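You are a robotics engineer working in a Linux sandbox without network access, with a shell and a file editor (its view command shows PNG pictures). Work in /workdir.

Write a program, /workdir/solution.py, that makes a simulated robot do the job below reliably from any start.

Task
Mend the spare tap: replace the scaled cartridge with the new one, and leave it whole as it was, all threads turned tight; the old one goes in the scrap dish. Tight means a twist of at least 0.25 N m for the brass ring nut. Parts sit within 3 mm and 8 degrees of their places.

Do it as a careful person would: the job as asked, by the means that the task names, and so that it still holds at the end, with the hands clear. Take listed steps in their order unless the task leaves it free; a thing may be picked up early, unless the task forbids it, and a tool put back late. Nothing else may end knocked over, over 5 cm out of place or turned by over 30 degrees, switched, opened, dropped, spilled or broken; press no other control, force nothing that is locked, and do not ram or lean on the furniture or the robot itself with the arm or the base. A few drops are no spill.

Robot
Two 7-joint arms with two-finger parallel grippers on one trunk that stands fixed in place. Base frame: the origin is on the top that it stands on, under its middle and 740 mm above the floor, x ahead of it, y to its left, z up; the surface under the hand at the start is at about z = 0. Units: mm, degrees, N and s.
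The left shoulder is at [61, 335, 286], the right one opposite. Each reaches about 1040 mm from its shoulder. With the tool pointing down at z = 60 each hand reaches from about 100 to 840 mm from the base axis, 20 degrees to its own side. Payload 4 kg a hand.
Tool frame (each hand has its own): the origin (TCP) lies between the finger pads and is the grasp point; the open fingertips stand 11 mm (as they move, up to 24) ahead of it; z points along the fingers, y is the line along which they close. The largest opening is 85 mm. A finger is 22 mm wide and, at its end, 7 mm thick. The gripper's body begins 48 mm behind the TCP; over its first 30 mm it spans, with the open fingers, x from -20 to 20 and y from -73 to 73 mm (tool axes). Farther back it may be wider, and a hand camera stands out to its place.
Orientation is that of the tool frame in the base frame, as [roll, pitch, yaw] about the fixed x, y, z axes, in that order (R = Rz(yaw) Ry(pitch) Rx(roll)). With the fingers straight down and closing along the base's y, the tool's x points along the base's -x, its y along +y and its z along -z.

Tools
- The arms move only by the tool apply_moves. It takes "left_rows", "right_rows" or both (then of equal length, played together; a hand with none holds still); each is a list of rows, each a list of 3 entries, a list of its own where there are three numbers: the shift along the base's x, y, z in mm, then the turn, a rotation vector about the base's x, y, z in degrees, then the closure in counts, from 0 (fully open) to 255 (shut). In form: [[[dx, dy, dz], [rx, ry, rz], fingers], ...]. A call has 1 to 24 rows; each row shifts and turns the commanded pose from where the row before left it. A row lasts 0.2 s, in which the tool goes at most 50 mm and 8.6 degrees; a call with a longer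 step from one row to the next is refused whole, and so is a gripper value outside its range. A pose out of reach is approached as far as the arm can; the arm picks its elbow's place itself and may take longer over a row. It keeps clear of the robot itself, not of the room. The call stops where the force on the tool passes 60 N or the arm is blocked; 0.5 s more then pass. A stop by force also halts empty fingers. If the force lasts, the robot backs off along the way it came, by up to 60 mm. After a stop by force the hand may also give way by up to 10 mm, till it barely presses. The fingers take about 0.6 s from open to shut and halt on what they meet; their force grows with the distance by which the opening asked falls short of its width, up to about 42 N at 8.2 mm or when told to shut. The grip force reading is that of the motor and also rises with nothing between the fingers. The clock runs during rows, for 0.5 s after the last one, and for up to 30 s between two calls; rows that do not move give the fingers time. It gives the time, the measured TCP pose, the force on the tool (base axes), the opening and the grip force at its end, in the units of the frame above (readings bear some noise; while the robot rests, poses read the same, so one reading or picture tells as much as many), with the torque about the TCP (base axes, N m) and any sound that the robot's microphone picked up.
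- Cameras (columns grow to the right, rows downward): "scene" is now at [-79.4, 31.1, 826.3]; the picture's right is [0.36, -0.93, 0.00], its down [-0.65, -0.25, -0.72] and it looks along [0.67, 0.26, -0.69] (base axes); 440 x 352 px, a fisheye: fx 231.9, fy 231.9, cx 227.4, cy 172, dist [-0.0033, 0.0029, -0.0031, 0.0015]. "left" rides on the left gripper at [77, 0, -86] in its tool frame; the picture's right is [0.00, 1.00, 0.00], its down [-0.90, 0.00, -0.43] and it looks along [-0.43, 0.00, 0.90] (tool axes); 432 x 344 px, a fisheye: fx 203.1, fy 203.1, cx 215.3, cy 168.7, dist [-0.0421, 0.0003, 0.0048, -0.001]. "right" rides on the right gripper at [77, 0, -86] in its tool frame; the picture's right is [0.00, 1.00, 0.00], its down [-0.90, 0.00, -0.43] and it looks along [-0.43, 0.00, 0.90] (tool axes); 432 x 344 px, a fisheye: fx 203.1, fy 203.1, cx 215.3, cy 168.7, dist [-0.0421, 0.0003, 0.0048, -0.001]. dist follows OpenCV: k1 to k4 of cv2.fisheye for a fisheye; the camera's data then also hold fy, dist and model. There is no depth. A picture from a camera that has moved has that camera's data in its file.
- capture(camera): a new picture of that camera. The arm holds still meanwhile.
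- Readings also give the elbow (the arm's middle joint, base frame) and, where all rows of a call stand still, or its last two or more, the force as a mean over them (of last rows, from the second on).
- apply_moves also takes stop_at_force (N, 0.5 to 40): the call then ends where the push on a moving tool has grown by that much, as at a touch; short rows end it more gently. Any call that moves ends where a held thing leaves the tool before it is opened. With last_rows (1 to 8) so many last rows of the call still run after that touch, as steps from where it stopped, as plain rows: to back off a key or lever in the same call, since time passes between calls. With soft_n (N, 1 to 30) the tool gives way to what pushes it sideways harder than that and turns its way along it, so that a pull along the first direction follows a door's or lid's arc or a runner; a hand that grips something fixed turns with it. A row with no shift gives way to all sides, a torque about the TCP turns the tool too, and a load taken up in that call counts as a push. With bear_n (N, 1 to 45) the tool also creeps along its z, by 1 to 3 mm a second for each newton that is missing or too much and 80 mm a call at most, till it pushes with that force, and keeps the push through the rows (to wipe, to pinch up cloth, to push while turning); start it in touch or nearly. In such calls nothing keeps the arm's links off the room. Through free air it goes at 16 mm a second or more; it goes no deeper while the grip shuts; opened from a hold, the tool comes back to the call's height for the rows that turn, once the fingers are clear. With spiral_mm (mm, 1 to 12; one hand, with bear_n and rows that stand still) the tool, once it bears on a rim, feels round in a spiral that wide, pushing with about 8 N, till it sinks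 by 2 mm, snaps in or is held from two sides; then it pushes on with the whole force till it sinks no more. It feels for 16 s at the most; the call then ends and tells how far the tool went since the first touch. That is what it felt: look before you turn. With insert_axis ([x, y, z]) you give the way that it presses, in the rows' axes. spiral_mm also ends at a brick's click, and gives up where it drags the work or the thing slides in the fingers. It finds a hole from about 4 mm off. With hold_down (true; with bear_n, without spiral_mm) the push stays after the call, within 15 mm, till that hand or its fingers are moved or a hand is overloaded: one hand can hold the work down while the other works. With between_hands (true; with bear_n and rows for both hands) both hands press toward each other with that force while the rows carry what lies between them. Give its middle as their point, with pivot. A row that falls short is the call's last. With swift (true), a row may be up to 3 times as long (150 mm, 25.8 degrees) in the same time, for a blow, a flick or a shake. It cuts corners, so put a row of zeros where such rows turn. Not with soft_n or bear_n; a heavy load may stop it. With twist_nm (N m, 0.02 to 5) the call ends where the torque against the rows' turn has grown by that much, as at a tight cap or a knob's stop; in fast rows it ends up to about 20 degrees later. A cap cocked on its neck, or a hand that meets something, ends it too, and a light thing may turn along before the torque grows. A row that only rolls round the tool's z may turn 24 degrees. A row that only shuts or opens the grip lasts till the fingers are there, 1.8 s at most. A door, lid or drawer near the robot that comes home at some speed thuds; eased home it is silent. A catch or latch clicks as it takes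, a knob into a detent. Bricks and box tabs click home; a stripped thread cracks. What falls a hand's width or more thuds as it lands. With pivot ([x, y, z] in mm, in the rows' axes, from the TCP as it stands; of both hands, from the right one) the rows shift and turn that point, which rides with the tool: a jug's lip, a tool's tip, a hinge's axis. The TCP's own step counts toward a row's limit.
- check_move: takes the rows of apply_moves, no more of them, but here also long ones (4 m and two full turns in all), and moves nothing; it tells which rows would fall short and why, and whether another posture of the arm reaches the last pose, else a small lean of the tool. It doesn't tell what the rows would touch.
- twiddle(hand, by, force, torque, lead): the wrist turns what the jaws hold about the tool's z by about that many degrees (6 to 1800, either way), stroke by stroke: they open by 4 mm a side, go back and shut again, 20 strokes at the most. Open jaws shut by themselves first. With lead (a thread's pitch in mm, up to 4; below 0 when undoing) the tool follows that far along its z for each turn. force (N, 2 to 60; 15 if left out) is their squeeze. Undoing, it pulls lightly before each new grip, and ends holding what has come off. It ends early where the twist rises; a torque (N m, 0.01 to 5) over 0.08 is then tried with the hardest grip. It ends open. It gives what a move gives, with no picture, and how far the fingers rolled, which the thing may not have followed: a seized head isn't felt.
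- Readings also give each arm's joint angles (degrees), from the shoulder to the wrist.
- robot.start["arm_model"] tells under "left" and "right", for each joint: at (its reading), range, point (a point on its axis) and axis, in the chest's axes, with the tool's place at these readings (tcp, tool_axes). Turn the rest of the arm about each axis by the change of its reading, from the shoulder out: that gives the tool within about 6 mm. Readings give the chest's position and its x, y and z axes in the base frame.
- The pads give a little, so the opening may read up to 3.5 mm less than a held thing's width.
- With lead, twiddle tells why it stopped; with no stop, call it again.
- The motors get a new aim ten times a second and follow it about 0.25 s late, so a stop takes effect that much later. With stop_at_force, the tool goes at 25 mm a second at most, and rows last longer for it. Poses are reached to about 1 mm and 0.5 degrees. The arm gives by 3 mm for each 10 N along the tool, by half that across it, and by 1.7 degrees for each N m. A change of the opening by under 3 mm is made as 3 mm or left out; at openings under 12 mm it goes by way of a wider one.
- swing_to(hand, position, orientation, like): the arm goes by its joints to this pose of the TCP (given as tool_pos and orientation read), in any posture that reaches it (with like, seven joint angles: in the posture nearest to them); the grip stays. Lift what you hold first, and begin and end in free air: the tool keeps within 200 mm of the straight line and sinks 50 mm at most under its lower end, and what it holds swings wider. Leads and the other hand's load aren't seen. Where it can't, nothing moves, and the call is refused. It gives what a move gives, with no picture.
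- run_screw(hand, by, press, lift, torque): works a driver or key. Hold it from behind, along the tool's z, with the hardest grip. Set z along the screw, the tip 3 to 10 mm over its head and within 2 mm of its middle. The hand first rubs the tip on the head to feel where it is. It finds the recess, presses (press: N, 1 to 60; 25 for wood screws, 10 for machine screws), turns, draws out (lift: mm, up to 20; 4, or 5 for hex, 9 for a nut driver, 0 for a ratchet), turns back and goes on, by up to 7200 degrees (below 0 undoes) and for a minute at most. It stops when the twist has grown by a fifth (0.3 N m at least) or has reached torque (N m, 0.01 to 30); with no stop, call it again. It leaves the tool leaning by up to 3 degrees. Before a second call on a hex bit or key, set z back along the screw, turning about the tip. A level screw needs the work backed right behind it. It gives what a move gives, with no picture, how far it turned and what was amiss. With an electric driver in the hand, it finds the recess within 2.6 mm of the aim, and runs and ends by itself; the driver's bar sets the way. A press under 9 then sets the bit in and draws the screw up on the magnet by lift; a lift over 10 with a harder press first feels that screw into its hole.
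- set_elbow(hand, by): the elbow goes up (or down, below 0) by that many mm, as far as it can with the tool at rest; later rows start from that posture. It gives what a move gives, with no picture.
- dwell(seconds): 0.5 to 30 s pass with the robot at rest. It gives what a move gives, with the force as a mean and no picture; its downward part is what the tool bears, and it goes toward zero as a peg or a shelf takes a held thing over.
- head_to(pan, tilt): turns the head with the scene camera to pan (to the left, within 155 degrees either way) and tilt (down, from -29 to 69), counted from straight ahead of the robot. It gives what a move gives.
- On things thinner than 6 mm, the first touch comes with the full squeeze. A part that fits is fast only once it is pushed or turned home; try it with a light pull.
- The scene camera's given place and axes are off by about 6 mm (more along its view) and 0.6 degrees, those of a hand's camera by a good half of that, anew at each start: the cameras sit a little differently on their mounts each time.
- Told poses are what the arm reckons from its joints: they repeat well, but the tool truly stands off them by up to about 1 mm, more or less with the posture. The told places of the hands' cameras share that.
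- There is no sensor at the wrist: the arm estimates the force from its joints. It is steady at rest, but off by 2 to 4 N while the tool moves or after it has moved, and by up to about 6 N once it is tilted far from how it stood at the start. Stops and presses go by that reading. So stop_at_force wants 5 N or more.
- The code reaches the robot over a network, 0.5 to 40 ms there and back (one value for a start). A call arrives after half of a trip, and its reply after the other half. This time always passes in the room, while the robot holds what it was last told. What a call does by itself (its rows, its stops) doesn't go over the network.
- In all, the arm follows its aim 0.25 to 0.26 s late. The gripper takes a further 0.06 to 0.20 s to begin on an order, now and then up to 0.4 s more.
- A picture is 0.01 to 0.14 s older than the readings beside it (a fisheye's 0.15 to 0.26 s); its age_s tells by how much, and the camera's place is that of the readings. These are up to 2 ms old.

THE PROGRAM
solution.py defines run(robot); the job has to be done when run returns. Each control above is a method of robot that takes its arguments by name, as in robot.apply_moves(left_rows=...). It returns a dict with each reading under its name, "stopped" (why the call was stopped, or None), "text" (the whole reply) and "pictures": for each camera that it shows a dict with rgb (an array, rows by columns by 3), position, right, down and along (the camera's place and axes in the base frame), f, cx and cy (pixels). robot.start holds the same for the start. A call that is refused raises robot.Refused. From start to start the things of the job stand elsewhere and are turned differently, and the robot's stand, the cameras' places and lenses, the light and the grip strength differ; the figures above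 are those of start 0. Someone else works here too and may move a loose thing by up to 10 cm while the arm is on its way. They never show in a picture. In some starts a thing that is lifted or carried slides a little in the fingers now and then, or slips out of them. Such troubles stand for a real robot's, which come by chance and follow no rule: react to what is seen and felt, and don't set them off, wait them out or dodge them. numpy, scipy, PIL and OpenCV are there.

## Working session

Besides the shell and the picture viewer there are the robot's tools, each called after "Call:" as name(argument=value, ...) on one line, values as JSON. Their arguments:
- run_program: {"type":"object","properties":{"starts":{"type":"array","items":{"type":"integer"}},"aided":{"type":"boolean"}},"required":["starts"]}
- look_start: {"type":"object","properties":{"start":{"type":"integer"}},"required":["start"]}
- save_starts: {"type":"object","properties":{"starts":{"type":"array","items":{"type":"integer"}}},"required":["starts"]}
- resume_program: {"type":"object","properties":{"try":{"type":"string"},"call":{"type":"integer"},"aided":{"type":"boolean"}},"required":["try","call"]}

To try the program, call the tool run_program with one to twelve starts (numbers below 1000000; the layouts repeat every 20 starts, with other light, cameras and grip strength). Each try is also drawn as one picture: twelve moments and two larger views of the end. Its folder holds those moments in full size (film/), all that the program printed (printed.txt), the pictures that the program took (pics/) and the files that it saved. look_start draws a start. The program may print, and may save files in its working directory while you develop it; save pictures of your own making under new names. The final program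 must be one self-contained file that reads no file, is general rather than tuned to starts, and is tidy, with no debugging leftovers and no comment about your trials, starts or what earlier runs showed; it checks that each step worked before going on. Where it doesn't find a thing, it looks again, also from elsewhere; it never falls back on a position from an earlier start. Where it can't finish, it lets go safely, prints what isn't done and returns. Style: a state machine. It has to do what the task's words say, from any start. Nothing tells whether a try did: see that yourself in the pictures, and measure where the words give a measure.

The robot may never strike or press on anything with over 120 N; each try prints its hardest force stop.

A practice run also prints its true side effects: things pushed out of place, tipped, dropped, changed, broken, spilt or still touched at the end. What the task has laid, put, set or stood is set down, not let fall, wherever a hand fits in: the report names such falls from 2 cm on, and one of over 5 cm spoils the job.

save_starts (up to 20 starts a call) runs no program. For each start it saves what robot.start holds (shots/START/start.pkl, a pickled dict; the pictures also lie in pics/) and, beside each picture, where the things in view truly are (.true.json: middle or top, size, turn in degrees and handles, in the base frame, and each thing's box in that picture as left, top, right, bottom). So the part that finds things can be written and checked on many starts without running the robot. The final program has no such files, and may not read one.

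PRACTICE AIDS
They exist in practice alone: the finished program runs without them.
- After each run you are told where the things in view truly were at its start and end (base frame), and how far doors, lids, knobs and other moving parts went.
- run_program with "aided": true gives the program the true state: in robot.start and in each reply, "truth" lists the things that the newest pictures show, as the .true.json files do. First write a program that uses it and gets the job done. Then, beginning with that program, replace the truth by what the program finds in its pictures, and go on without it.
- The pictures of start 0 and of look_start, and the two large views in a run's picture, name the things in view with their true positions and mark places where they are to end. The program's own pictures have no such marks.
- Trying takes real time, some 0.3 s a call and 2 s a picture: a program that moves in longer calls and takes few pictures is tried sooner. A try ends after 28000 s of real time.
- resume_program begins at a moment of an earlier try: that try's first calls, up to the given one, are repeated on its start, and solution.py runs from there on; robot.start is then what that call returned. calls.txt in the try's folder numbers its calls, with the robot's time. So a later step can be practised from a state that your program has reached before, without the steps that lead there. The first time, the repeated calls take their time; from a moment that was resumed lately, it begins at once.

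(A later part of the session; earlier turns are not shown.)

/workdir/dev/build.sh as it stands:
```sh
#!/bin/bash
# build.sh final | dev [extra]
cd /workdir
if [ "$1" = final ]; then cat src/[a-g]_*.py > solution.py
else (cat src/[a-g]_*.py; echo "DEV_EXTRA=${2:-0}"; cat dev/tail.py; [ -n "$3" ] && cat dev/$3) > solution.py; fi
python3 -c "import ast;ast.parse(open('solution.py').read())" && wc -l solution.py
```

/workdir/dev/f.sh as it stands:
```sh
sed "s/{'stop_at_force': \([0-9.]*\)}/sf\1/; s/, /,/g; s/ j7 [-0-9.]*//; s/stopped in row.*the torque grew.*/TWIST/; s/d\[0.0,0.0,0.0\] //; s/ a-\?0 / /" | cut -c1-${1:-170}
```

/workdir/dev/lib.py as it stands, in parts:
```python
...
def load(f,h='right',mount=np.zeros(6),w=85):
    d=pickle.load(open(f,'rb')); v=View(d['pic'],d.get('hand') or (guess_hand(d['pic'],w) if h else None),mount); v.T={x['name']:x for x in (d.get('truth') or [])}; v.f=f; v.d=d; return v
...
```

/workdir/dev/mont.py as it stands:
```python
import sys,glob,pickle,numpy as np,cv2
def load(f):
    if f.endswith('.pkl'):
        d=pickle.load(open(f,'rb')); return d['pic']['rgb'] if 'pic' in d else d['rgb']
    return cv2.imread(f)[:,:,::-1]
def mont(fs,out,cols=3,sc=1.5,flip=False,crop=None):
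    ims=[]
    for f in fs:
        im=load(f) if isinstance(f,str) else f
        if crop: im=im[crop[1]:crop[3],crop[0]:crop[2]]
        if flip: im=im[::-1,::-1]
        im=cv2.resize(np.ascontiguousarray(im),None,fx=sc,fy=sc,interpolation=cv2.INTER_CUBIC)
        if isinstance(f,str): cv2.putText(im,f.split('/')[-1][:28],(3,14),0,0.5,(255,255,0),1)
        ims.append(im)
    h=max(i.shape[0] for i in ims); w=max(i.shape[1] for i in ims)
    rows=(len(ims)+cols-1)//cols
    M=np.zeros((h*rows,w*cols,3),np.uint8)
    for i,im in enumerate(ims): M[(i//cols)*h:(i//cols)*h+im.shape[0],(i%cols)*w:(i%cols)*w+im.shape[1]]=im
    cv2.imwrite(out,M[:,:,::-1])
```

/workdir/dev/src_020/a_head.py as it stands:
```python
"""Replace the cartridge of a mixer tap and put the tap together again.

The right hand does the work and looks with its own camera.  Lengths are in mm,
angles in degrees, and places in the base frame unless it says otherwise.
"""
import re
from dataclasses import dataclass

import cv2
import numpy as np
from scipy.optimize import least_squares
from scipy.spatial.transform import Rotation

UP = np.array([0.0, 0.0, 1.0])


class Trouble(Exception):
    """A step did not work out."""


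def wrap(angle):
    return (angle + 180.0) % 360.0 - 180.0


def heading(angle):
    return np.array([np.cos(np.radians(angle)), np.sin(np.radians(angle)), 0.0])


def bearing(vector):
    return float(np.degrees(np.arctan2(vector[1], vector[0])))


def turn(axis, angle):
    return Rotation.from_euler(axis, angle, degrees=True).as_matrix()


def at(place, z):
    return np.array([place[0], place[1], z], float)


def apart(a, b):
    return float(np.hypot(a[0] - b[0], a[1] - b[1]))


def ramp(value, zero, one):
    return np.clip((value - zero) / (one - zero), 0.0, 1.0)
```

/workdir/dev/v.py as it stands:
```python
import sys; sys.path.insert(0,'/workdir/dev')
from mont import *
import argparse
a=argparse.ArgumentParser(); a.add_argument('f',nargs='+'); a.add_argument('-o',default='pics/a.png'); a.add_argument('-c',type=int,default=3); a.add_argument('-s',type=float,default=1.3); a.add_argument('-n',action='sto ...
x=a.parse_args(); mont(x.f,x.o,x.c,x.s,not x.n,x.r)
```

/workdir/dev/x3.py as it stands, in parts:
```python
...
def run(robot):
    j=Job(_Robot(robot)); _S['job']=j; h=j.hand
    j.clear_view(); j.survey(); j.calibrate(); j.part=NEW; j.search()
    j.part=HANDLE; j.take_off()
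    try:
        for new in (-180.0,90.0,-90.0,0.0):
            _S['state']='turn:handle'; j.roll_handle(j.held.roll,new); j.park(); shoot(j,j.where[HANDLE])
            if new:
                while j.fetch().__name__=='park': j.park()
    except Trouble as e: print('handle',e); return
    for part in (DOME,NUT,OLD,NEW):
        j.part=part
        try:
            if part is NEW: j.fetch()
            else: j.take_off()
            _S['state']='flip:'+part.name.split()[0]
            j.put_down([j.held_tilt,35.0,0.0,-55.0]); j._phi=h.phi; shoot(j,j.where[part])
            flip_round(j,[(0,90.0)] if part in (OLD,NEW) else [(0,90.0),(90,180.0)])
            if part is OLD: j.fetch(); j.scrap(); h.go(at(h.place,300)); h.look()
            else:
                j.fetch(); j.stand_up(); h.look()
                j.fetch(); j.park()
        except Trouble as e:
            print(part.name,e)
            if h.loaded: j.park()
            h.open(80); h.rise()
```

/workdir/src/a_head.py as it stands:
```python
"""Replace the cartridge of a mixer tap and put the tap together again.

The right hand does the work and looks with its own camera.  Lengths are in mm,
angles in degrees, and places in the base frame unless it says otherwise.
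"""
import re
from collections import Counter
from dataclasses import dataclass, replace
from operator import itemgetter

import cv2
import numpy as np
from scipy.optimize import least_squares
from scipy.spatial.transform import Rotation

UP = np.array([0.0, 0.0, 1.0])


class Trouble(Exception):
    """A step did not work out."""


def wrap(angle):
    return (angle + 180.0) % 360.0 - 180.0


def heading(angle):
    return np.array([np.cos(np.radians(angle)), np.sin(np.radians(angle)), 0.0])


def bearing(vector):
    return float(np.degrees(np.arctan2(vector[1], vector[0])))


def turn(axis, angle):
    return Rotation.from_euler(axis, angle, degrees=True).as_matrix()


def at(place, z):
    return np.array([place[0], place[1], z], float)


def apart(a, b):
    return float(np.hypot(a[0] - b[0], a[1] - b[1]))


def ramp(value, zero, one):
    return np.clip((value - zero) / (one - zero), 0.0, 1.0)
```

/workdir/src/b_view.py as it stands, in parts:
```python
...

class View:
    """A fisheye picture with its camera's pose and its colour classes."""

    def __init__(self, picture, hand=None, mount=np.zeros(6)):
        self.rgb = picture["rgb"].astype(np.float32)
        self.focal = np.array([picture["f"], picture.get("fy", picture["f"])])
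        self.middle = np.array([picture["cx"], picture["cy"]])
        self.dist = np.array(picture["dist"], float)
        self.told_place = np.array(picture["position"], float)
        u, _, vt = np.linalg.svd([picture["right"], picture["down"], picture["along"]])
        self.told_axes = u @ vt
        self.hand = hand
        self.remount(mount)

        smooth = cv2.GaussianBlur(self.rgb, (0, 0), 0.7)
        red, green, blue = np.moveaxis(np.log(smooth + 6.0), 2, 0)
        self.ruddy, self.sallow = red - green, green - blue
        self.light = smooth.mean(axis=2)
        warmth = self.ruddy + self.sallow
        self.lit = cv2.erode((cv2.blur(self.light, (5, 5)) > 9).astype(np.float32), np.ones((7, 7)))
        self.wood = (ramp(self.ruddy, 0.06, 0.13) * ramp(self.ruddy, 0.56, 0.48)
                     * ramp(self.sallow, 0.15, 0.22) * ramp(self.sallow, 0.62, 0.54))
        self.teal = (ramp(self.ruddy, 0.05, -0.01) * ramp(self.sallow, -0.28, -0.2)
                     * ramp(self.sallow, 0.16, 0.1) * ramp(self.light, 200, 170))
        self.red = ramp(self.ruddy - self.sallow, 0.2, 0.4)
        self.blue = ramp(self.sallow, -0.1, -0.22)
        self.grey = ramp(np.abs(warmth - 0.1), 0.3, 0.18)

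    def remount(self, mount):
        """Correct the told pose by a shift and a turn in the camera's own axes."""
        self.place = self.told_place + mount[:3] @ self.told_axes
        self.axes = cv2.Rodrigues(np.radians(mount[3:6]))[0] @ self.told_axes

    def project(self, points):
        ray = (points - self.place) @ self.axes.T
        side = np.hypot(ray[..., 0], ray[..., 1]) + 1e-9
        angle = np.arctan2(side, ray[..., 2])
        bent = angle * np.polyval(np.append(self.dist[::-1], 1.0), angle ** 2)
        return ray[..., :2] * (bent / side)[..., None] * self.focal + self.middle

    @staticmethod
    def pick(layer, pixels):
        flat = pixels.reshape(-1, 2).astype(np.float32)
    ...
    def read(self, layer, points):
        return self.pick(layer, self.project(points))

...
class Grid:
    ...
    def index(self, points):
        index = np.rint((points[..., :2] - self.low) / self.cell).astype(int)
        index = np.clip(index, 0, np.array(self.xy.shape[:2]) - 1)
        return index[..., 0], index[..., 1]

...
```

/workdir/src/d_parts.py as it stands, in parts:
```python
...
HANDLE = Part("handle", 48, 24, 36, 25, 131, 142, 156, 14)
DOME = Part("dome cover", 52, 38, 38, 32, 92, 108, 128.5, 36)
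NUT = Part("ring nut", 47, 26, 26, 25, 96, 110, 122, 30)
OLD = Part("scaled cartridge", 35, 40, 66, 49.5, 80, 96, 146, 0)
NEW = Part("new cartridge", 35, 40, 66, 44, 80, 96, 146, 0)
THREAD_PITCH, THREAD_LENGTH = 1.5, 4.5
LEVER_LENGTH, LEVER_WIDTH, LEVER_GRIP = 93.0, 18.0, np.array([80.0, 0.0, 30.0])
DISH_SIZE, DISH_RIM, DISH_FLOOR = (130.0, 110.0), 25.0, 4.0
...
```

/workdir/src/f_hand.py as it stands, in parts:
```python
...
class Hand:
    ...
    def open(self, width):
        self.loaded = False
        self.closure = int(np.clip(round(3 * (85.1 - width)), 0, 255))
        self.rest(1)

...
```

Call:
run_program(starts=[1,8,3], aided=true)

```text
start 1: the program ran to its end; ended at 67 s after 41 calls; force stops 0; side effects: tap handle is still touched; picture: runs/021_start1/film.png
truly, at the start (base frame, mm): spare mixer tap middle [279.0, -74.0, 52.0], turned -59.0 degrees; new cartridge middle [307.0, 182.0, 41.0], turned -118.0 degrees; chrome dome cover middle [261.0, -44.0, 111.0], turned -59.0 degrees; mixer handle middle [279.0, -74.0, 149.0], turned -59.0 degrees; scrap dish top [292.0, -314.0, 4.0], turned -117.0 degrees; spare tap leaflet middle [575.0, -144.0, 133.0], turned -94.0 degrees; scrap dish middle [292.0, -314.0, 13.0], turned -117.0 degrees; cartridge board middle [330.0, 160.0, 4.0], turned -64.0 degrees
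truly, at the end (base frame, mm): spare mixer tap middle [279.0, -74.0, 52.0], turned -59.0 degrees; new cartridge middle [307.0, 182.0, 41.0], turned -118.0 degrees; chrome dome cover middle [261.0, -44.0, 111.0], turned -59.0 degrees; mixer handle middle [398.0, -106.0, 346.0], turned 90.0 degrees; scaled cartridge middle [261.0, -44.0, 113.0], turned -59.0 degrees; scrap dish top [292.0, -314.0, 4.0], turned -117.0 degrees; spare tap leaflet middle [575.0, -144.0, 133.0], turned -94.0 degrees; cartridge board middle [330.0, 160.0, 4.0], turned -64.0 degrees; scrap dish middle [292.0, -314.0, 13.0], turned -117.0 degrees
lever 22.1
handle the fingers cannot take it back

start 8: the program ran to its end; ended at 63 s after 40 calls; force stops 0; side effects: tap handle is still touched; picture: runs/021_start8/film.png
truly, at the start (base frame, mm): spare mixer tap middle [351.0, -3.0, 52.0], turned -117.0 degrees; new cartridge middle [278.0, 265.0, 41.0], turned -152.0 degrees; chrome dome cover middle [366.0, 29.0, 111.0], turned -117.0 degrees; mixer handle middle [351.0, -2.0, 149.0], turned -117.0 degrees; scrap dish top [363.0, -252.0, 4.0], turned -53.0 degrees; spare tap leaflet middle [591.0, -60.0, 133.0], turned -92.0 degrees; scrap dish middle [363.0, -252.0, 13.0], turned -53.0 degrees
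truly, at the end (base frame, mm): spare mixer tap middle [351.0, -2.0, 52.0], turned -117.0 degrees; new cartridge middle [278.0, 265.0, 41.0], turned -152.0 degrees; chrome dome cover middle [366.0, 29.0, 111.0], turned -117.0 degrees; mixer handle middle [397.0, -105.0, 345.0], turned 90.0 degrees; scrap dish top [363.0, -252.0, 4.0], turned -53.0 degrees; spare tap leaflet middle [591.0, -60.0, 133.0], turned -92.0 degrees; scrap dish middle [363.0, -252.0, 13.0], turned -53.0 degrees
lever 22.0
handle the fingers cannot take it back

start 3: the program ran to its end; ended at 62 s after 41 calls; force stops 0; side effects: tap handle is still touched; picture: runs/021_start3/film.png
truly, at the start (base frame, mm): spare mixer tap middle [212.0, 24.0, 52.0], turned -42.0 degrees; new cartridge middle [256.0, 199.0, 41.0], turned 129.0 degrees; chrome dome cover middle [186.0, 48.0, 111.0], turned -42.0 degrees; mixer handle middle [212.0, 25.0, 149.0], turned -42.0 degrees; scrap dish top [313.0, -220.0, 4.0], turned -94.0 degrees; spare tap leaflet middle [523.0, -42.0, 133.0], turned -87.0 degrees; scrap dish middle [313.0, -220.0, 13.0], turned -94.0 degrees
truly, at the end (base frame, mm): spare mixer tap middle [212.0, 24.0, 52.0], turned -42.0 degrees; new cartridge middle [256.0, 199.0, 41.0], turned 129.0 degrees; chrome dome cover middle [186.0, 48.0, 111.0], turned -42.0 degrees; mixer handle middle [399.0, -106.0, 343.0], turned 90.0 degrees; scaled cartridge middle [186.0, 48.0, 113.0], turned -42.0 degrees; scrap dish top [313.0, -220.0, 4.0], turned -94.0 degrees; spare tap leaflet middle [523.0, -42.0, 133.0], turned -87.0 degrees; scrap dish middle [313.0, -220.0, 13.0], turned -94.0 degrees
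lever 22.1
handle the fingers cannot take it back
```

```bash
cd /workdir && tail -20 runs/021_start1/log.txt | bash dev/f.sh 260; head -2 runs/021_start1/log.txt | bash dev/f.sh 260; rm -f pics/a.png; python3 dev/v.py $(ls runs/021_start1/v*.pkl | tail -1) $(ls runs/021_start1/film/* | tail -2) -n -s 1.2
```

```text
24 36 take_off:handle d[0.1,-0.4,0.5] g39  p [261.1,-45.8,156.3] F [-2.3,0.5,0.8] Tz 0.05 w 72.1  
25 38 take_off:handle g255  p [261.6,-45.4,156.5] F [-0.6,1.1,-0.8] Tz 0.05 w 47.9  
26 39 take_off:handle d[0.0,0.0,16.0] g255 sf22 p [261.0,-46.2,172.9] F [-3.5,1.3,-3.6] Tz -0.09 w 47.9  ['heard: pop']
27 40 take_off:handle d[0.0,0.0,42.1] g255  p [261.2,-46.2,214.7] F [-1.1,0.7,-2.4] Tz 0.1 w 47.9  
28 46 turn:handle d[106.6,-77.6,112.0] a-175 g255  p [366.9,-122.7,328.0] F [-3.5,1.7,-3.7] Tz 0.09 w 47.9  
29 48 turn:handle d[22.2,-16.2,23.3] a-36 g255  p [388.8,-138.5,350.9] F [-4.2,1.3,-3.1] Tz -0.06 w 47.9  
30 49 L turn:handle g90  p [280.2,540.1,400.4] F [0.5,0.3,0.6] Tz -0.18 w 55.1  
31 53 L turn:handle d[108.6,-528.6,-44.5] g90  p [390.4,10.5,355.8] F [0.0,2.6,-3.9] Tz 0.14 w 55.1  
32 53 L turn:handle g90  p [390.3,10.6,356.0] F [0.1,2.6,-2.9] Tz 0.1 w 55.1  
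33 56 L turn:handle d[-0.0,-70.0,0.0] g90  p [390.4,-59.0,355.9] F [1.0,3.9,-4.7] Tz -0.07 w 55.1  
34 57 L turn:handle g255  p [389.0,-59.5,355.7] F [-1.7,3.6,-3.2] Tz -0.21 w 22.1  
>>> lever 22.1
35 58 turn:handle g21  p [388.8,-139.3,350.6] F [-2.6,1.6,-0.8] Tz 0.02 w 78.5  
36 60 turn:handle d[0.0,0.0,60.0] g21  p [388.9,-138.8,411.0] F [-1.8,1.2,-1.7] Tz -0.1 w 78.5  
37 62 L turn:handle g255  p [391.6,-60.7,357.5] F [1.4,3.5,-4.8] Tz -0.25 w 22.1  ['left hand out of reach,approached as far as the arm can: row 4 (row 4: joint 6,7 at its end (1 is at the shoulder); short by 1.0 mm and 9.0 degrees)']
38 64 turn:handle d[-0.1,0.3,0.0] g21  p [388.8,-138.6,410.8] F [-2.9,0.0,-0.7] Tz 0.02 w 78.5  
   TRUE handle [398.0,-106.0,346.0] yaw 90.0 tilt 28
40 65 turn:handle d[0.0,0.0,-23.9] g21 sf7.0 p [388.6,-138.2,386.8] F [-3.0,1.3,2.5] Tz 0.06 w 77.9  
41 66 turn:handle g255  p [388.6,-138.2,386.7] F [-2.8,1.3,2.5] Tz 0.05 w 0.0  
>>> handle the fingers cannot take it back
1 4 L clear_view: d[-176.9,492.7,37.3] a90 g0  p [280.2,540.3,400.4] F [0.4,0.4,0.5] Tz -0.16 w 85.3  
2 7 survey: d[-123.2,269.0,-4.8] a-10 g0  p [250.1,0.0,349.8] F [-1.7,0.2,0.1] Tz 0.21 w 85.3  
```

View /workdir/pics/a.png

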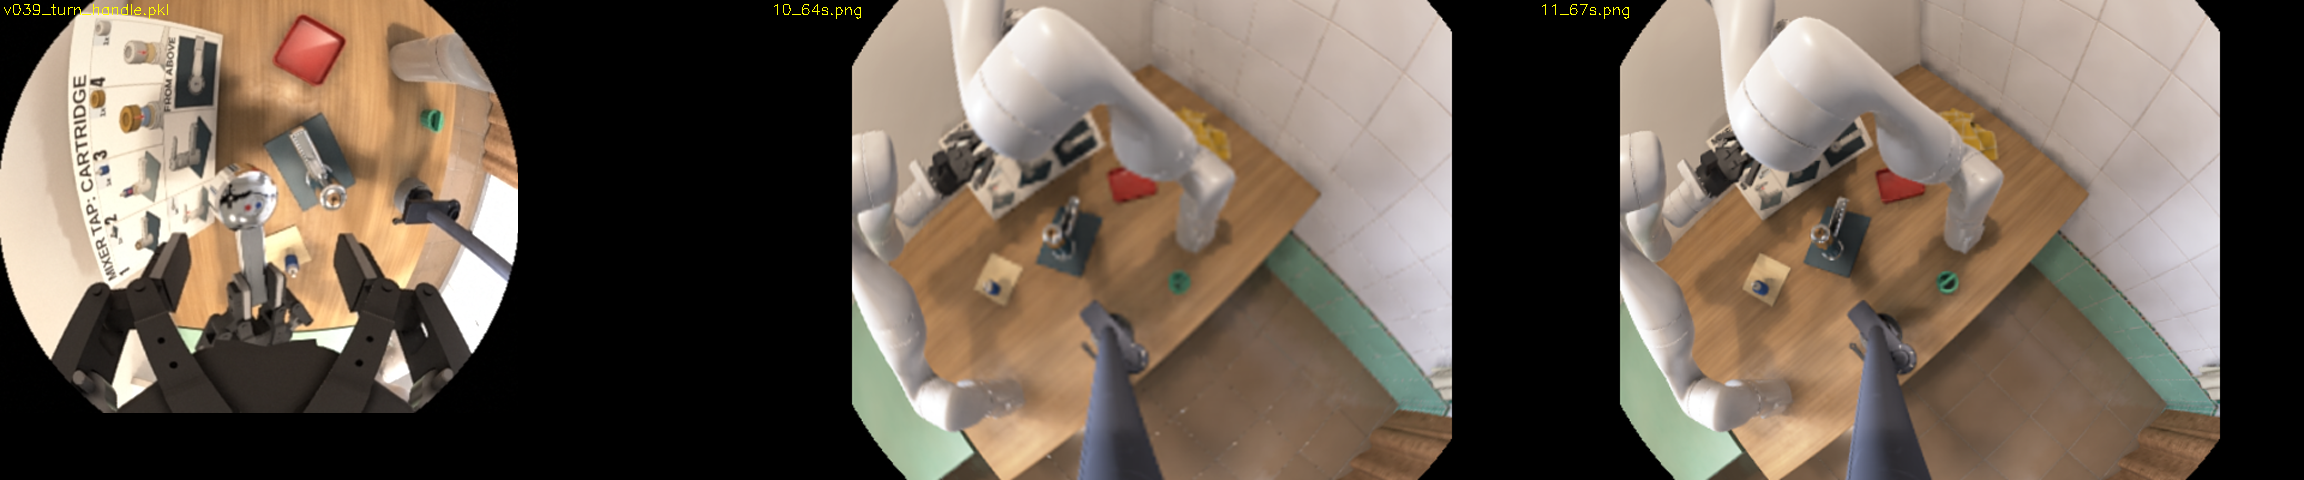

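```bash
cd /workdir && grep " L " runs/021_start*/log.txt | grep -o "^[^ ]* \|j7 [-0-9.]*" | paste - - | awk '{print $1,$3}' | sed 's/runs.021_//;s/.log.txt//' | tr '\n' ';'; sed -i '/roll = roll if roll < 135 else roll - 360/d' src/g_job.py && sed -i 's/93.0, 18.0, np/93.0, 22.0, np/' src/d_parts.py && sed -i 's/(-180.0,90.0,-90.0,0.0)/(180.0,90.0,270.0,0.0)/' dev/x3.py && bash dev/build.sh dev 0 x3.py
```

```text
start1:1 132.7;start1:30 132.7;start1:31 158.6;start1:32 158.6;start1:33 158.3;start1:34 158.3;start1:37 175.3;start3:1 132.3;start3:30 132.3;start3:31 158.7;start3:32 158.7;start3:33 158.2;start3:34 158.1;start3:37 175.4;start8:1 132.5;start8:29 132.5;start8:30 158.1;start8:31 158.1;start8:32 157.1;start8:33 157.2;start8:36 174.9;1225 solution.py
```

Call:
run_program(starts=[1,8,3], aided=true)

```text
start 1: the program ran to its end; ended at 961 s after 627 calls; force stops 0; side effects: none; picture: runs/022_start1/film.png
truly, at the start (base frame, mm): spare mixer tap middle [279.0, -74.0, 52.0], turned -59.0 degrees; new cartridge middle [307.0, 182.0, 41.0], turned -118.0 degrees; chrome dome cover middle [261.0, -44.0, 111.0], turned -59.0 degrees; mixer handle middle [279.0, -74.0, 149.0], turned -59.0 degrees; scrap dish top [292.0, -314.0, 4.0], turned -117.0 degrees; spare tap leaflet middle [575.0, -144.0, 133.0], turned -94.0 degrees; scrap dish middle [292.0, -314.0, 13.0], turned -117.0 degrees; cartridge board middle [330.0, 160.0, 4.0], turned -64.0 degrees
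truly, at the end (base frame, mm): 
ring nut it is not where it was
new cartridge it is not where it was

start 8: the program crashed; ended at 645 s after 418 calls; force stops 0; side effects: none; picture: runs/022_start8/film.png
truly, at the start (base frame, mm): spare mixer tap middle [351.0, -3.0, 52.0], turned -117.0 degrees; new cartridge middle [278.0, 265.0, 41.0], turned -152.0 degrees; chrome dome cover middle [366.0, 29.0, 111.0], turned -117.0 degrees; mixer handle middle [351.0, -2.0, 149.0], turned -117.0 degrees; scrap dish top [363.0, -252.0, 4.0], turned -53.0 degrees; spare tap leaflet middle [591.0, -60.0, 133.0], turned -92.0 degrees; scrap dish middle [363.0, -252.0, 13.0], turned -53.0 degrees
truly, at the end (base frame, mm): 
dome cover it is not where it was
ring nut the arm was stopped: stopped in row 7 (right hand): the arm was blocked (hand on something outside); the commanded pose is now the measured one
Traceback (most recent call last):
  File "solution.py", line 1217, in run
    flip_round(j,[(0,90.0)] if part in (OLD,NEW) else [(0,90.0),(90,180.0)])
    ~~~~~~~~~~^^^^^^^^^^^^^^^^^^^^^^^^^^^^^^^^^^^^^^^^^^^^^^^^^^^^^^^^^^^^^^
  File "solution.py", line 1199, in flip_round
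    j.quarter_turn(pose,t,*QUARTER_TURN); h.go(t.ground+t.hold*UP,tilt=0.0); h.look(); shoot(j,t)
    ~~~~~~~~~~~~~~^^^^^^^^^^^^^^^^^^^^^^
  File "solution.py", line 848, in quarter_turn
    hand.go(behind(pose.middle, first), phi, first)
    ~~~~~~~^^^^^^^^^^^^^^^^^^^^^^^^^^^^^^^^^^^^^^^^
  File "solution.py", line 612, in go
    self.play(steps + [STILL] * settle)
    ~~~~~~~~~^^^^^^^^^^^^^^^^^^^^^^^^^^
  File "solution.py", line 576, in play
    raise Trouble(f"the arm was stopped: {stopped}")
<run_path>.Trouble: the arm was stopped: stopped in row 7 (right hand): the arm was blocked (hand on something outside); the commanded pose is now the measured one

During handling of the above exception, another exception occurred:

Traceback (most recent call last):
  File "solution.py", line 1225, in run
    h.open(80); h.rise()
                ~~~~~~^^
  File "solution.py", line 619, in rise
    self.go(at(self.place, z), step=25.0, settle=0)
    ~~~~~~~^^^^^^^^^^^^^^^^^^^^^^^^^^^^^^^^^^^^^^^^
  File "solution.py", line 612, in go
    self.play(steps + [STILL] * settle)
    ~~~~~~~~~^^^^^^^^^^^^^^^^^^^^^^^^^^
  File "solution.py", line 576, in play
    raise Trouble(f"the arm was stopped: {stopped}")
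<run_path>.Trouble: the arm was stopped: stopped in row 2 (right hand): the arm was blocked; the commanded pose is now the measured one

start 3: the program crashed; ended at 414 s after 270 calls; force stops 0; side effects: none; picture: runs/022_start3/film.png
truly, at the start (base frame, mm): spare mixer tap middle [212.0, 24.0, 52.0], turned -42.0 degrees; new cartridge middle [256.0, 199.0, 41.0], turned 129.0 degrees; chrome dome cover middle [186.0, 48.0, 111.0], turned -42.0 degrees; mixer handle middle [212.0, 25.0, 149.0], turned -42.0 degrees; scrap dish top [313.0, -220.0, 4.0], turned -94.0 degrees; spare tap leaflet middle [523.0, -42.0, 133.0], turned -87.0 degrees; scrap dish middle [313.0, -220.0, 13.0], turned -94.0 degrees
truly, at the end (base frame, mm): spare mixer tap middle [212.0, 25.0, 52.0], turned -42.0 degrees; new cartridge middle [256.0, 199.0, 41.0], turned 129.0 degrees; brass ring nut middle [186.0, 48.0, 109.0], turned -42.0 degrees; chrome dome cover middle [465.0, -475.0, 19.0], turned -165.0 degrees; mixer handle middle [61.0, 144.0, 18.0], turned -151.0 degrees; scaled cartridge middle [186.0, 48.0, 113.0], turned -42.0 degrees; scrap dish top [313.0, -220.0, 4.0], turned -94.0 degrees; yellow tea towel middle [246.0, -487.0, 20.0], its own corners [[248.0, -472.0, 1.0], [364.0, -550.0, 2.0], [269.0, -459.0, 2.0], [109.0, -499.0, 2.0]], 20% lying open; scrap dish middle [313.0, -220.0, 13.0], turned -94.0 degrees; spare tap leaflet middle [523.0, -42.0, 133.0], turned -87.0 degrees
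dome cover the arm was stopped: stopped in row 6 (right hand): the arm was blocked (forearm on something outside); the commanded pose is now the measured one
Traceback (most recent call last):
  File "solution.py", line 1217, in run
    flip_round(j,[(0,90.0)] if part in (OLD,NEW) else [(0,90.0),(90,180.0)])
    ~~~~~~~~~~^^^^^^^^^^^^^^^^^^^^^^^^^^^^^^^^^^^^^^^^^^^^^^^^^^^^^^^^^^^^^^
  File "solution.py", line 1199, in flip_round
    j.quarter_turn(pose,t,*QUARTER_TURN); h.go(t.ground+t.hold*UP,tilt=0.0); h.look(); shoot(j,t)
    ~~~~~~~~~~~~~~^^^^^^^^^^^^^^^^^^^^^^
  File "solution.py", line 848, in quarter_turn
    hand.go(behind(pose.middle, first), phi, first)
    ~~~~~~~^^^^^^^^^^^^^^^^^^^^^^^^^^^^^^^^^^^^^^^^
  File "solution.py", line 612, in go
    self.play(steps + [STILL] * settle)
    ~~~~~~~~~^^^^^^^^^^^^^^^^^^^^^^^^^^
  File "solution.py", line 576, in play
    raise Trouble(f"the arm was stopped: {stopped}")
<run_path>.Trouble: the arm was stopped: stopped in row 6 (right hand): the arm was blocked (forearm on something outside); the commanded pose is now the measured one

During handling of the above exception, another exception occurred:

Traceback (most recent call last):
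  File "solution.py", line 1225, in run
    h.open(80); h.rise()
                ~~~~~~^^
  File "solution.py", line 619, in rise
    self.go(at(self.place, z), step=25.0, settle=0)
    ~~~~~~~^^^^^^^^^^^^^^^^^^^^^^^^^^^^^^^^^^^^^^^^
  File "solution.py", line 612, in go
    self.play(steps + [STILL] * settle)
    ~~~~~~~~~^^^^^^^^^^^^^^^^^^^^^^^^^^
  File "solution.py", line 576, in play
    raise Trouble(f"the arm was stopped: {stopped}")
<run_path>.Trouble: the arm was stopped: stopped in row 2 (right hand): the arm was blocked; the commanded pose is now the measured one
```

```bash
cd /workdir && for s in 8 3; do grep -B4 -A1 "was blocked" runs/022_start$s/log.txt | grep -v ">>>" | head -7 | sed 's/stopped in row/SR/; s/; the commanded.*//' | bash dev/f.sh 190; done; echo; grep -E "TRUE|>>>|CHECK" runs/022_start1/log.txt | awk '{k=$2 $3 $NF} k!=p{print} {p=k}' | cut -c1-150; rm -f pics/a.png; python3 dev/v.py $(ls runs/022_start8/film/* | tail -1) $(ls runs/022_start3/film/* | tail -1) -n -s 1.2 -c 2
```

```text
411 635 flip:ring g66  p [475.4,-536.2,214.6] F [0.8,2.0,0.2] Tz -0.01 w 62.9  
412 636 flip:ring d[0.6,0.2,0.4] g66  p [476.6,-535.9,215.8] F [-0.1,0.7,-0.3] Tz -0.05 w 62.9  
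413 639 flip:ring d[-0.6,-0.1,-144.8] g66  p [475.0,-535.6,71.0] F [0.9,1.6,0.5] Tz -0.05 w 62.9  
414 641 flip:ring d[0.0,0.0,-46.0] g66 sf7.0 p [475.8,-536.1,24.6] F [0.3,1.9,0.9] Tz 0.19 w 62.9  
416 643 flip:ring d[9.3,0.1,1.4] g66  p [483.7,-534.9,28.5] F [0.7,1.1,0.3] Tz 0.16 w 62.9 STOP ['the right wrist leant on something,up to 37 N','hardest press of base,trunk or arm so far: 3
417 644 flip:ring g15  p [483.2,-534.4,28.8] F [1.0,1.2,-1.1] Tz 0.1 w 80.9  ['the right wrist leant on something,up to 26 N','hardest press of base,trunk or arm so far: 35 N','stops so far:
418 645 flip:ring d[0.0,0.0,186.2] g15  p [482.2,-534.3,39.2] F [0.5,1.7,-0.9] Tz 0.16 w 80.9 STOP ['the right wrist leant on something,up to 33 N','hardest press of base,trunk or arm so far
264 406 flip:dome d[0.7,0.2,-0.1] g51  p [464.5,-475.9,214.9] F [-0.6,0.1,-0.4] Tz 0.0 w 68.1  
265 408 flip:dome d[-0.5,-0.1,-131.9] g51  p [463.9,-475.8,82.9] F [0.8,0.9,-0.6] Tz 0.07 w 68.1  
266 410 flip:dome d[0.0,0.0,-50.9] g51 sf7.0 p [463.9,-475.4,31.9] F [0.4,-0.2,1.3] Tz 0.14 w 68.1  
   TRUE dome cover [465.0,-475.0,19.0] yaw -165.0 tilt 0
268 412 flip:dome d[8.5,1.6,-0.5] g51  p [467.5,-476.3,34.6] F [0.3,-2.0,0.6] Tz -0.06 w 68.1 STOP ['the right forearm leant on something,up to 45 N','hardest press of base,trunk or arm so f
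269 413 flip:dome g15  p [467.5,-476.3,34.4] F [0.1,-1.3,0.5] Tz 0.05 w 80.0  ['the right forearm leant on something,up to 5 N','hardest press of base,trunk or arm so far: 42 N','stops so fa
270 414 flip:dome d[0.0,0.0,180.6] g15  p [462.5,-475.6,41.3] F [-0.3,-0.8,1.7] Tz 0.11 w 80.0 STOP ['the right forearm leant on something,up to 25 N','hardest press of base,trunk or arm so 

   TRUE new cartridge [307.0, 182.0, 41.0] yaw -118.0 tilt 0
   TRUE handle [279.0, -74.0, 149.0] yaw -59.0 tilt 0
   TRUE handle [391.0, -107.0, 367.0] yaw 89.0 tilt 179
   TRUE handle [134.0, 35.0, 12.0] yaw -121.0 tilt 174
   TRUE handle [376.0, -105.0, 318.0] yaw 89.0 tilt 90
   TRUE handle [126.0, 33.0, 19.0] yaw -120.0 tilt 90
   TRUE handle [420.0, -105.0, 339.0] yaw 90.0 tilt 90
   TRUE handle [137.0, 28.0, 19.0] yaw -120.0 tilt 90
   TRUE handle [372.0, -104.0, 327.0] yaw 90.0 tilt 2
   TRUE handle [135.0, 36.0, 18.0] yaw -121.0 tilt 0
   TRUE dome cover [261.0, -44.0, 111.0] yaw -59.0 tilt 0
   TRUE dome cover [388.0, 29.0, 26.0] yaw 0.0 tilt 90
   TRUE dome cover [392.0, 29.0, 19.0] yaw 80.0 tilt 180
   TRUE dome cover [392.0, 29.0, 19.0] yaw -33.0 tilt 0
   TRUE ring nut [261.0, -44.0, 109.0] yaw -59.0 tilt 0
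   TRUE ring nut [396.0, 40.0, 24.0] yaw 0.0 tilt 90
>>> ring nut it is not where it was
   TRUE scaled cartridge [393.0, -415.0, 33.0] yaw 105.0 tilt 0
   TRUE scaled cartridge [387.0, -405.0, 17.0] yaw 15.0 tilt 90
>>> new cartridge it is not where it was
```

View /workdir/pics/a.png

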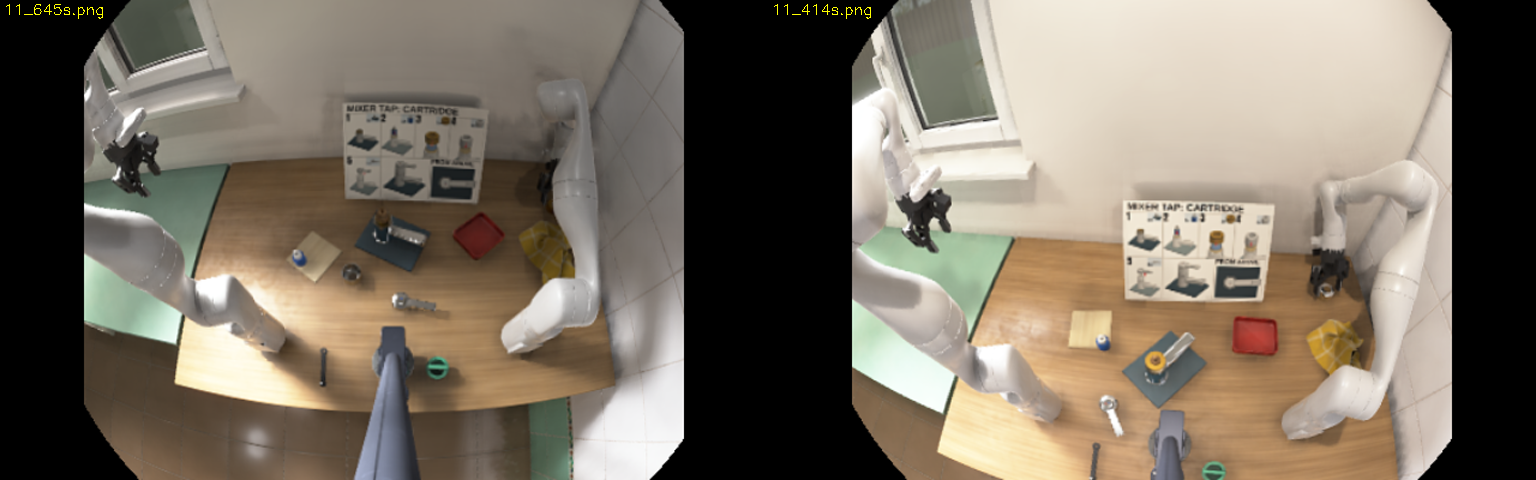

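```bash
cd /workdir && grep -l "leant" runs/020*/log.txt; grep -B7 "ring nut it is not" runs/022_start1/log.txt | bash dev/f.sh 150; rm -f pics/a.png; cat > dev/crops.py <<'E'
from lib import *
def crop(f,size=70,out=210):
    d=pickle.load(open(f,'rb')); v=load(f,mount=d['mount']); w=d['where'][d['part']]
    if isinstance(w,str): return None
    c=w[0]+15*UP; u=v.project(c); r=size*v.focal[0]/np.linalg.norm(c-v.place)
    M=np.array([[2*r/out,0,u[0]-r],[0,2*r/out,u[1]-r]])
    im=cv2.warpAffine(v.rgb,M,(out,out),flags=cv2.INTER_CUBIC|cv2.WARP_INVERSE_MAP).clip(0,255).astype(np.uint8)
    cv2.putText(im,f.split('start')[1].replace('_shot',' ')[:-4],(2,12),0,0.4,(0,255,0),1); return im
if __name__=='__main__':
    ims=[i for i in map(crop,sys.argv[2:]) if i is not None]
    mont(ims,'/workdir/pics/a.png',int(sys.argv[1]),1)
E
python3 dev/crops.py 8 runs/022_start1/v*shot*.pkl
```

```text
513 813 shot180:ring d[65.1,-25.8,-124.9] a-170 g15  p [391.2,40.8,215.6] F [-2.0,0.8,1.4] Tz 0.16 w 79.9  
514 814 shot180:ring g15  p [391.1,40.8,215.8] F [-2.0,1.0,1.3] Tz 0.17 w 79.9  
517 818 shot180:ring d[0.9,-0.8,-0.8] a112 g15  p [393.0,39.2,214.7] F [-2.1,-1.1,1.4] Tz 0.09 w 79.9  
520 820 shot180:ring d[-1.0,0.8,-143.7] g15  p [392.1,40.1,70.4] F [-1.9,1.1,-0.3] Tz 0.03 w 79.9  
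522 821 shot180:ring d[0.0,0.0,144.6] g15  p [392.1,39.9,216.1] F [-0.3,1.3,-1.2] Tz 0.1 w 79.9  
524 823 fetch:ring g24  p [392.2,39.8,215.9] F [-3.0,0.0,-1.3] Tz 0.05 w 76.8  
525 824 fetch:ring d[-0.2,0.2,-0.9] a-12 g24  p [392.2,40.1,214.7] F [-1.2,2.2,0.8] Tz 0.06 w 76.8  
>>> ring nut it is not where it was
```

View /workdir/pics/a.png

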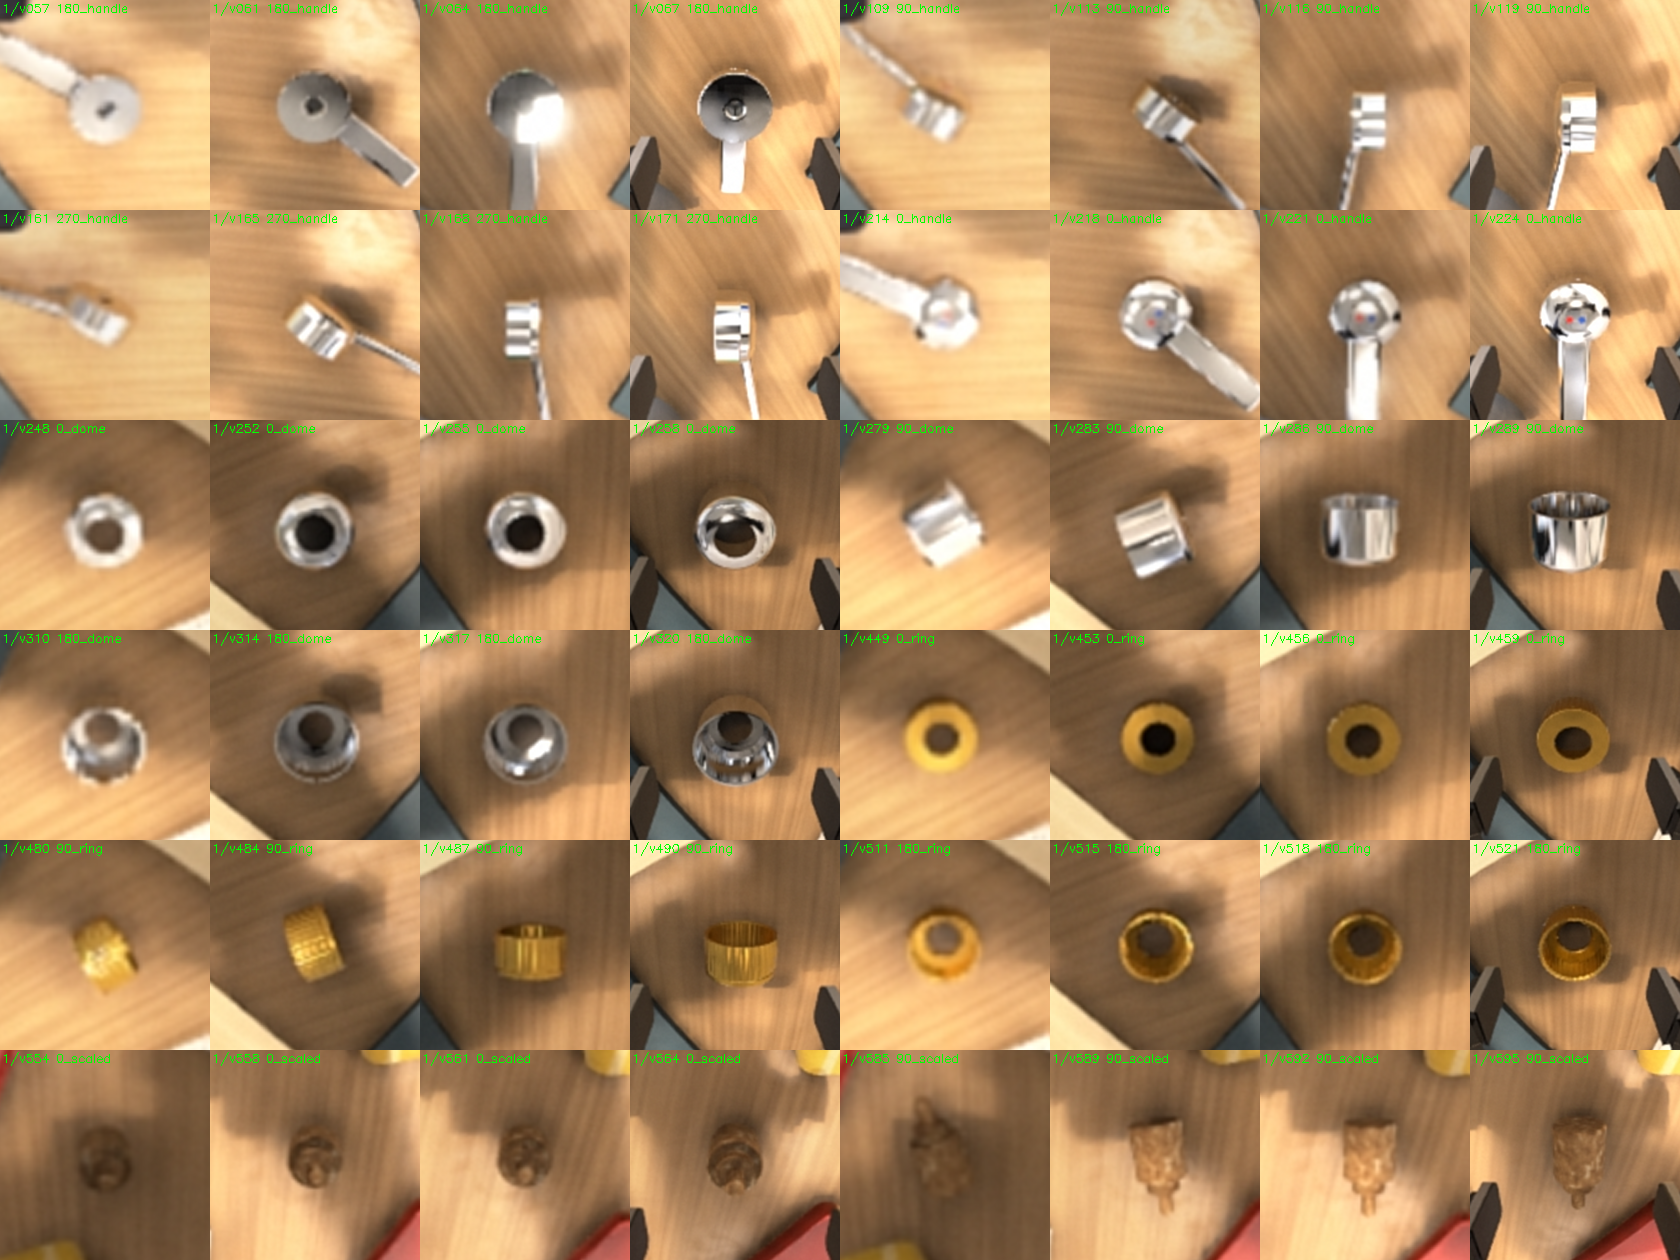

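```bash
cd /workdir && rm -f pics/a.png; cat > dev/data.py <<'E'
from lib import *
NAMES={'handle':('mixer handle',HANDLE),'dome':('chrome dome cover',DOME),'ring':('brass ring nut',NUT),'scaled':('scaled cartridge',OLD),'new':('new cartridge',NEW)}
def true_ground(t,part):
    c=np.array(t['centre'],float)-(34.5*heading(t['yaw']) if part is HANDLE else 0); return at(c,max(0,c[2]-part.height/2))
def crop(v,c,size=70,out=150,txt='',im=None):
    u=v.project(c); r=size*v.focal[0]/np.linalg.norm(c-v.place)
    M=np.array([[2*r/out,0,u[0]-r],[0,2*r/out,u[1]-r]])
    im=cv2.warpAffine(v.rgb if im is None else im,M,(out,out),flags=cv2.INTER_CUBIC|cv2.WARP_INVERSE_MAP).clip(0,255).astype(np.uint8)
    if im.ndim==2: im=np.dstack([im]*3)
    cv2.putText(im,txt,(2,12),0,0.4,(0,255,0),1); return im
def short(f): return f.split('start')[1].replace('_fetch','').replace('_shot','_')[:-4]
E
cat > dev/t9.py <<'E'
from data import *
ims=[]
for k in ('ring','dome'):
  for r in sorted(glob.glob('runs/020_start*'))+['runs/017_start1']:
    for f in sorted(glob.glob(r+f'/v*fetch_{k}.pkl'))[:3]:
        d=pickle.load(open(f,'rb')); v=load(f,mount=d['mount']); t=v.T.get(NAMES[k][0])
        if t and not d['load']: ims.append(crop(v,np.array(t['centre'],float),60,140,short(f)))
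mont(ims,'pics/a.png',12,1)
E
python3 dev/t9.py
```

```text
(no output)
```

View /workdir/pics/a.png

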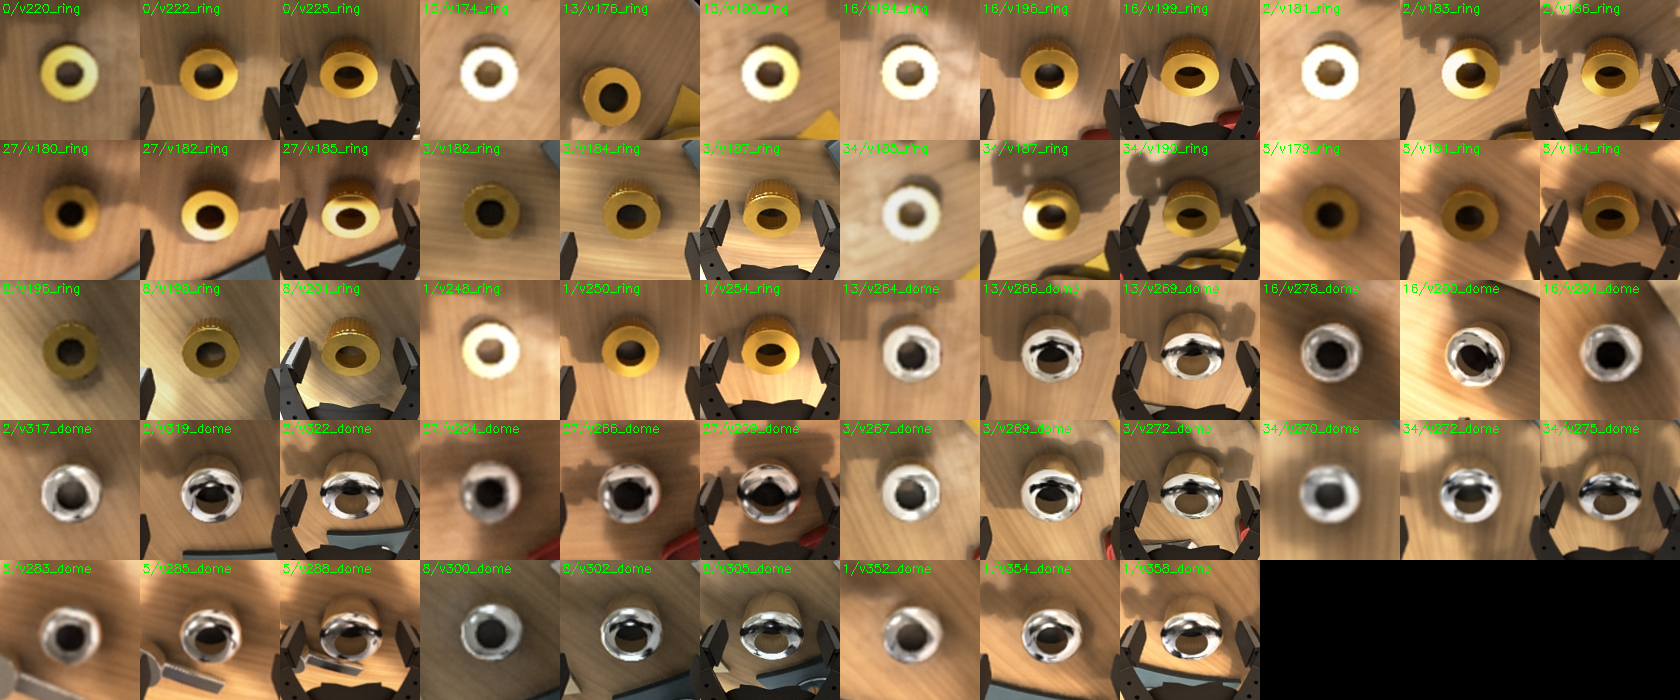

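```bash
cd /workdir && python3 - <<'E'
p='/workdir/src/b_view.py'; s=open(p).read()
a=s.index("        smooth = cv2.GaussianBlur(self.rgb"); b=s.index("    def remount")
s=s[:a]+'''        smooth = cv2.GaussianBlur(self.rgb, (0, 0), 0.7)
        red, green, blue = np.moveaxis(np.log(smooth + 6.0), 2, 0)
        ruddy, sallow, light = red - green, green - blue, smooth.mean(axis=2)
        woody = (np.abs(ruddy - WOOD[0]) < 0.18) & (np.abs(sallow - WOOD[1]) < 0.18) & (np.abs(light - 115) < 70)
        if woody.sum() > 3000:
            ruddy, sallow = (hue - np.median(hue[woody]) + usual for hue, usual in zip((ruddy, sallow), WOOD))
        self.ruddy, self.sallow, self.light = ruddy.astype(np.float32), sallow.astype(np.float32), light
        ruddy, sallow = self.ruddy, self.sallow
        self.wood = ramp(ruddy, 0.06, 0.13) * ramp(ruddy, 0.56, 0.48) * ramp(sallow, 0.15, 0.22) * ramp(sallow, 0.62, 0.54)
        self.teal = ramp(ruddy, 0.03, -0.03) * ramp(sallow, -0.28, -0.2) * ramp(sallow, 0.16, 0.1) * ramp(light, 200, 170)
        self.red = ramp(ruddy - sallow, 0.2, 0.4)
        self.blue = ramp(sallow, -0.05, -0.2) * ramp(ruddy + sallow, -0.2, -0.35)
        self.brass = np.maximum(ramp(sallow, 0.46, 0.58), ramp(smooth[..., 1], 232, 246))
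        self.grey = ramp(ruddy + sallow, 0.46, 0.3) * np.maximum(ramp(ruddy, -0.07, -0.01), ramp(light, 170, 200))
        self.grey += (0.5 - self.grey) * ramp(light, 45, 25)

    @cached_property
    def mottled(self):
        """Brown like the wood, but with a pattern that has no grain."""
        shade = cv2.GaussianBlur(np.log(self.light + 15.0), (0, 0), 0.8)
        dy, dx = np.gradient(shade)
        brown = cv2.erode(self.wood, np.ones((3, 3)))
        xx, xy, yy = (cv2.GaussianBlur(brown * product, (0, 0), 2.5) for product in (dx * dx, dx * dy, dy * dy))
        least = np.sqrt(np.maximum((xx + yy) / 2 - np.hypot((xx - yy) / 2, xy), 0))
        usual = np.median(least[brown > 0.9]) if brown.max() > 0.9 else 1.0
        return (self.wood * ramp(least, 1.8 * usual, 3.5 * usual)).astype(np.float32)

'''+s[b:]
s=s.replace("class View:","WOOD = (0.26, 0.36)    # the table's log R/G and log G/B, which set the white balance\n\n\nclass View:")
open(p,'w').write(s)
p='/workdir/src/a_head.py'; s=open(p).read()
s=s.replace("from operator","from functools import cached_property\nfrom operator")
open(p,'w').write(s)
E
cat > dev/t10.py <<'E'
from data import *
ims=[]
for f in sorted(glob.glob('runs/022_start*/v*shot*scaled*'))+sorted(glob.glob('runs/020_start5/v*fetch_ring*'))[:2]+sorted(glob.glob('runs/020_start8/v*fetch_ring*'))[:2]:
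    d=pickle.load(open(f,'rb')); v=load(f,mount=d['mount'])
    im=v.rgb*0.8; im[...,2]+=200*v.mottled; ims.append(im.clip(0,255).astype(np.uint8))
mont(ims,'pics/a.png',4,1)
E
rm -f pics/a.png; python3 dev/t10.py
```

```text
(no output)
```

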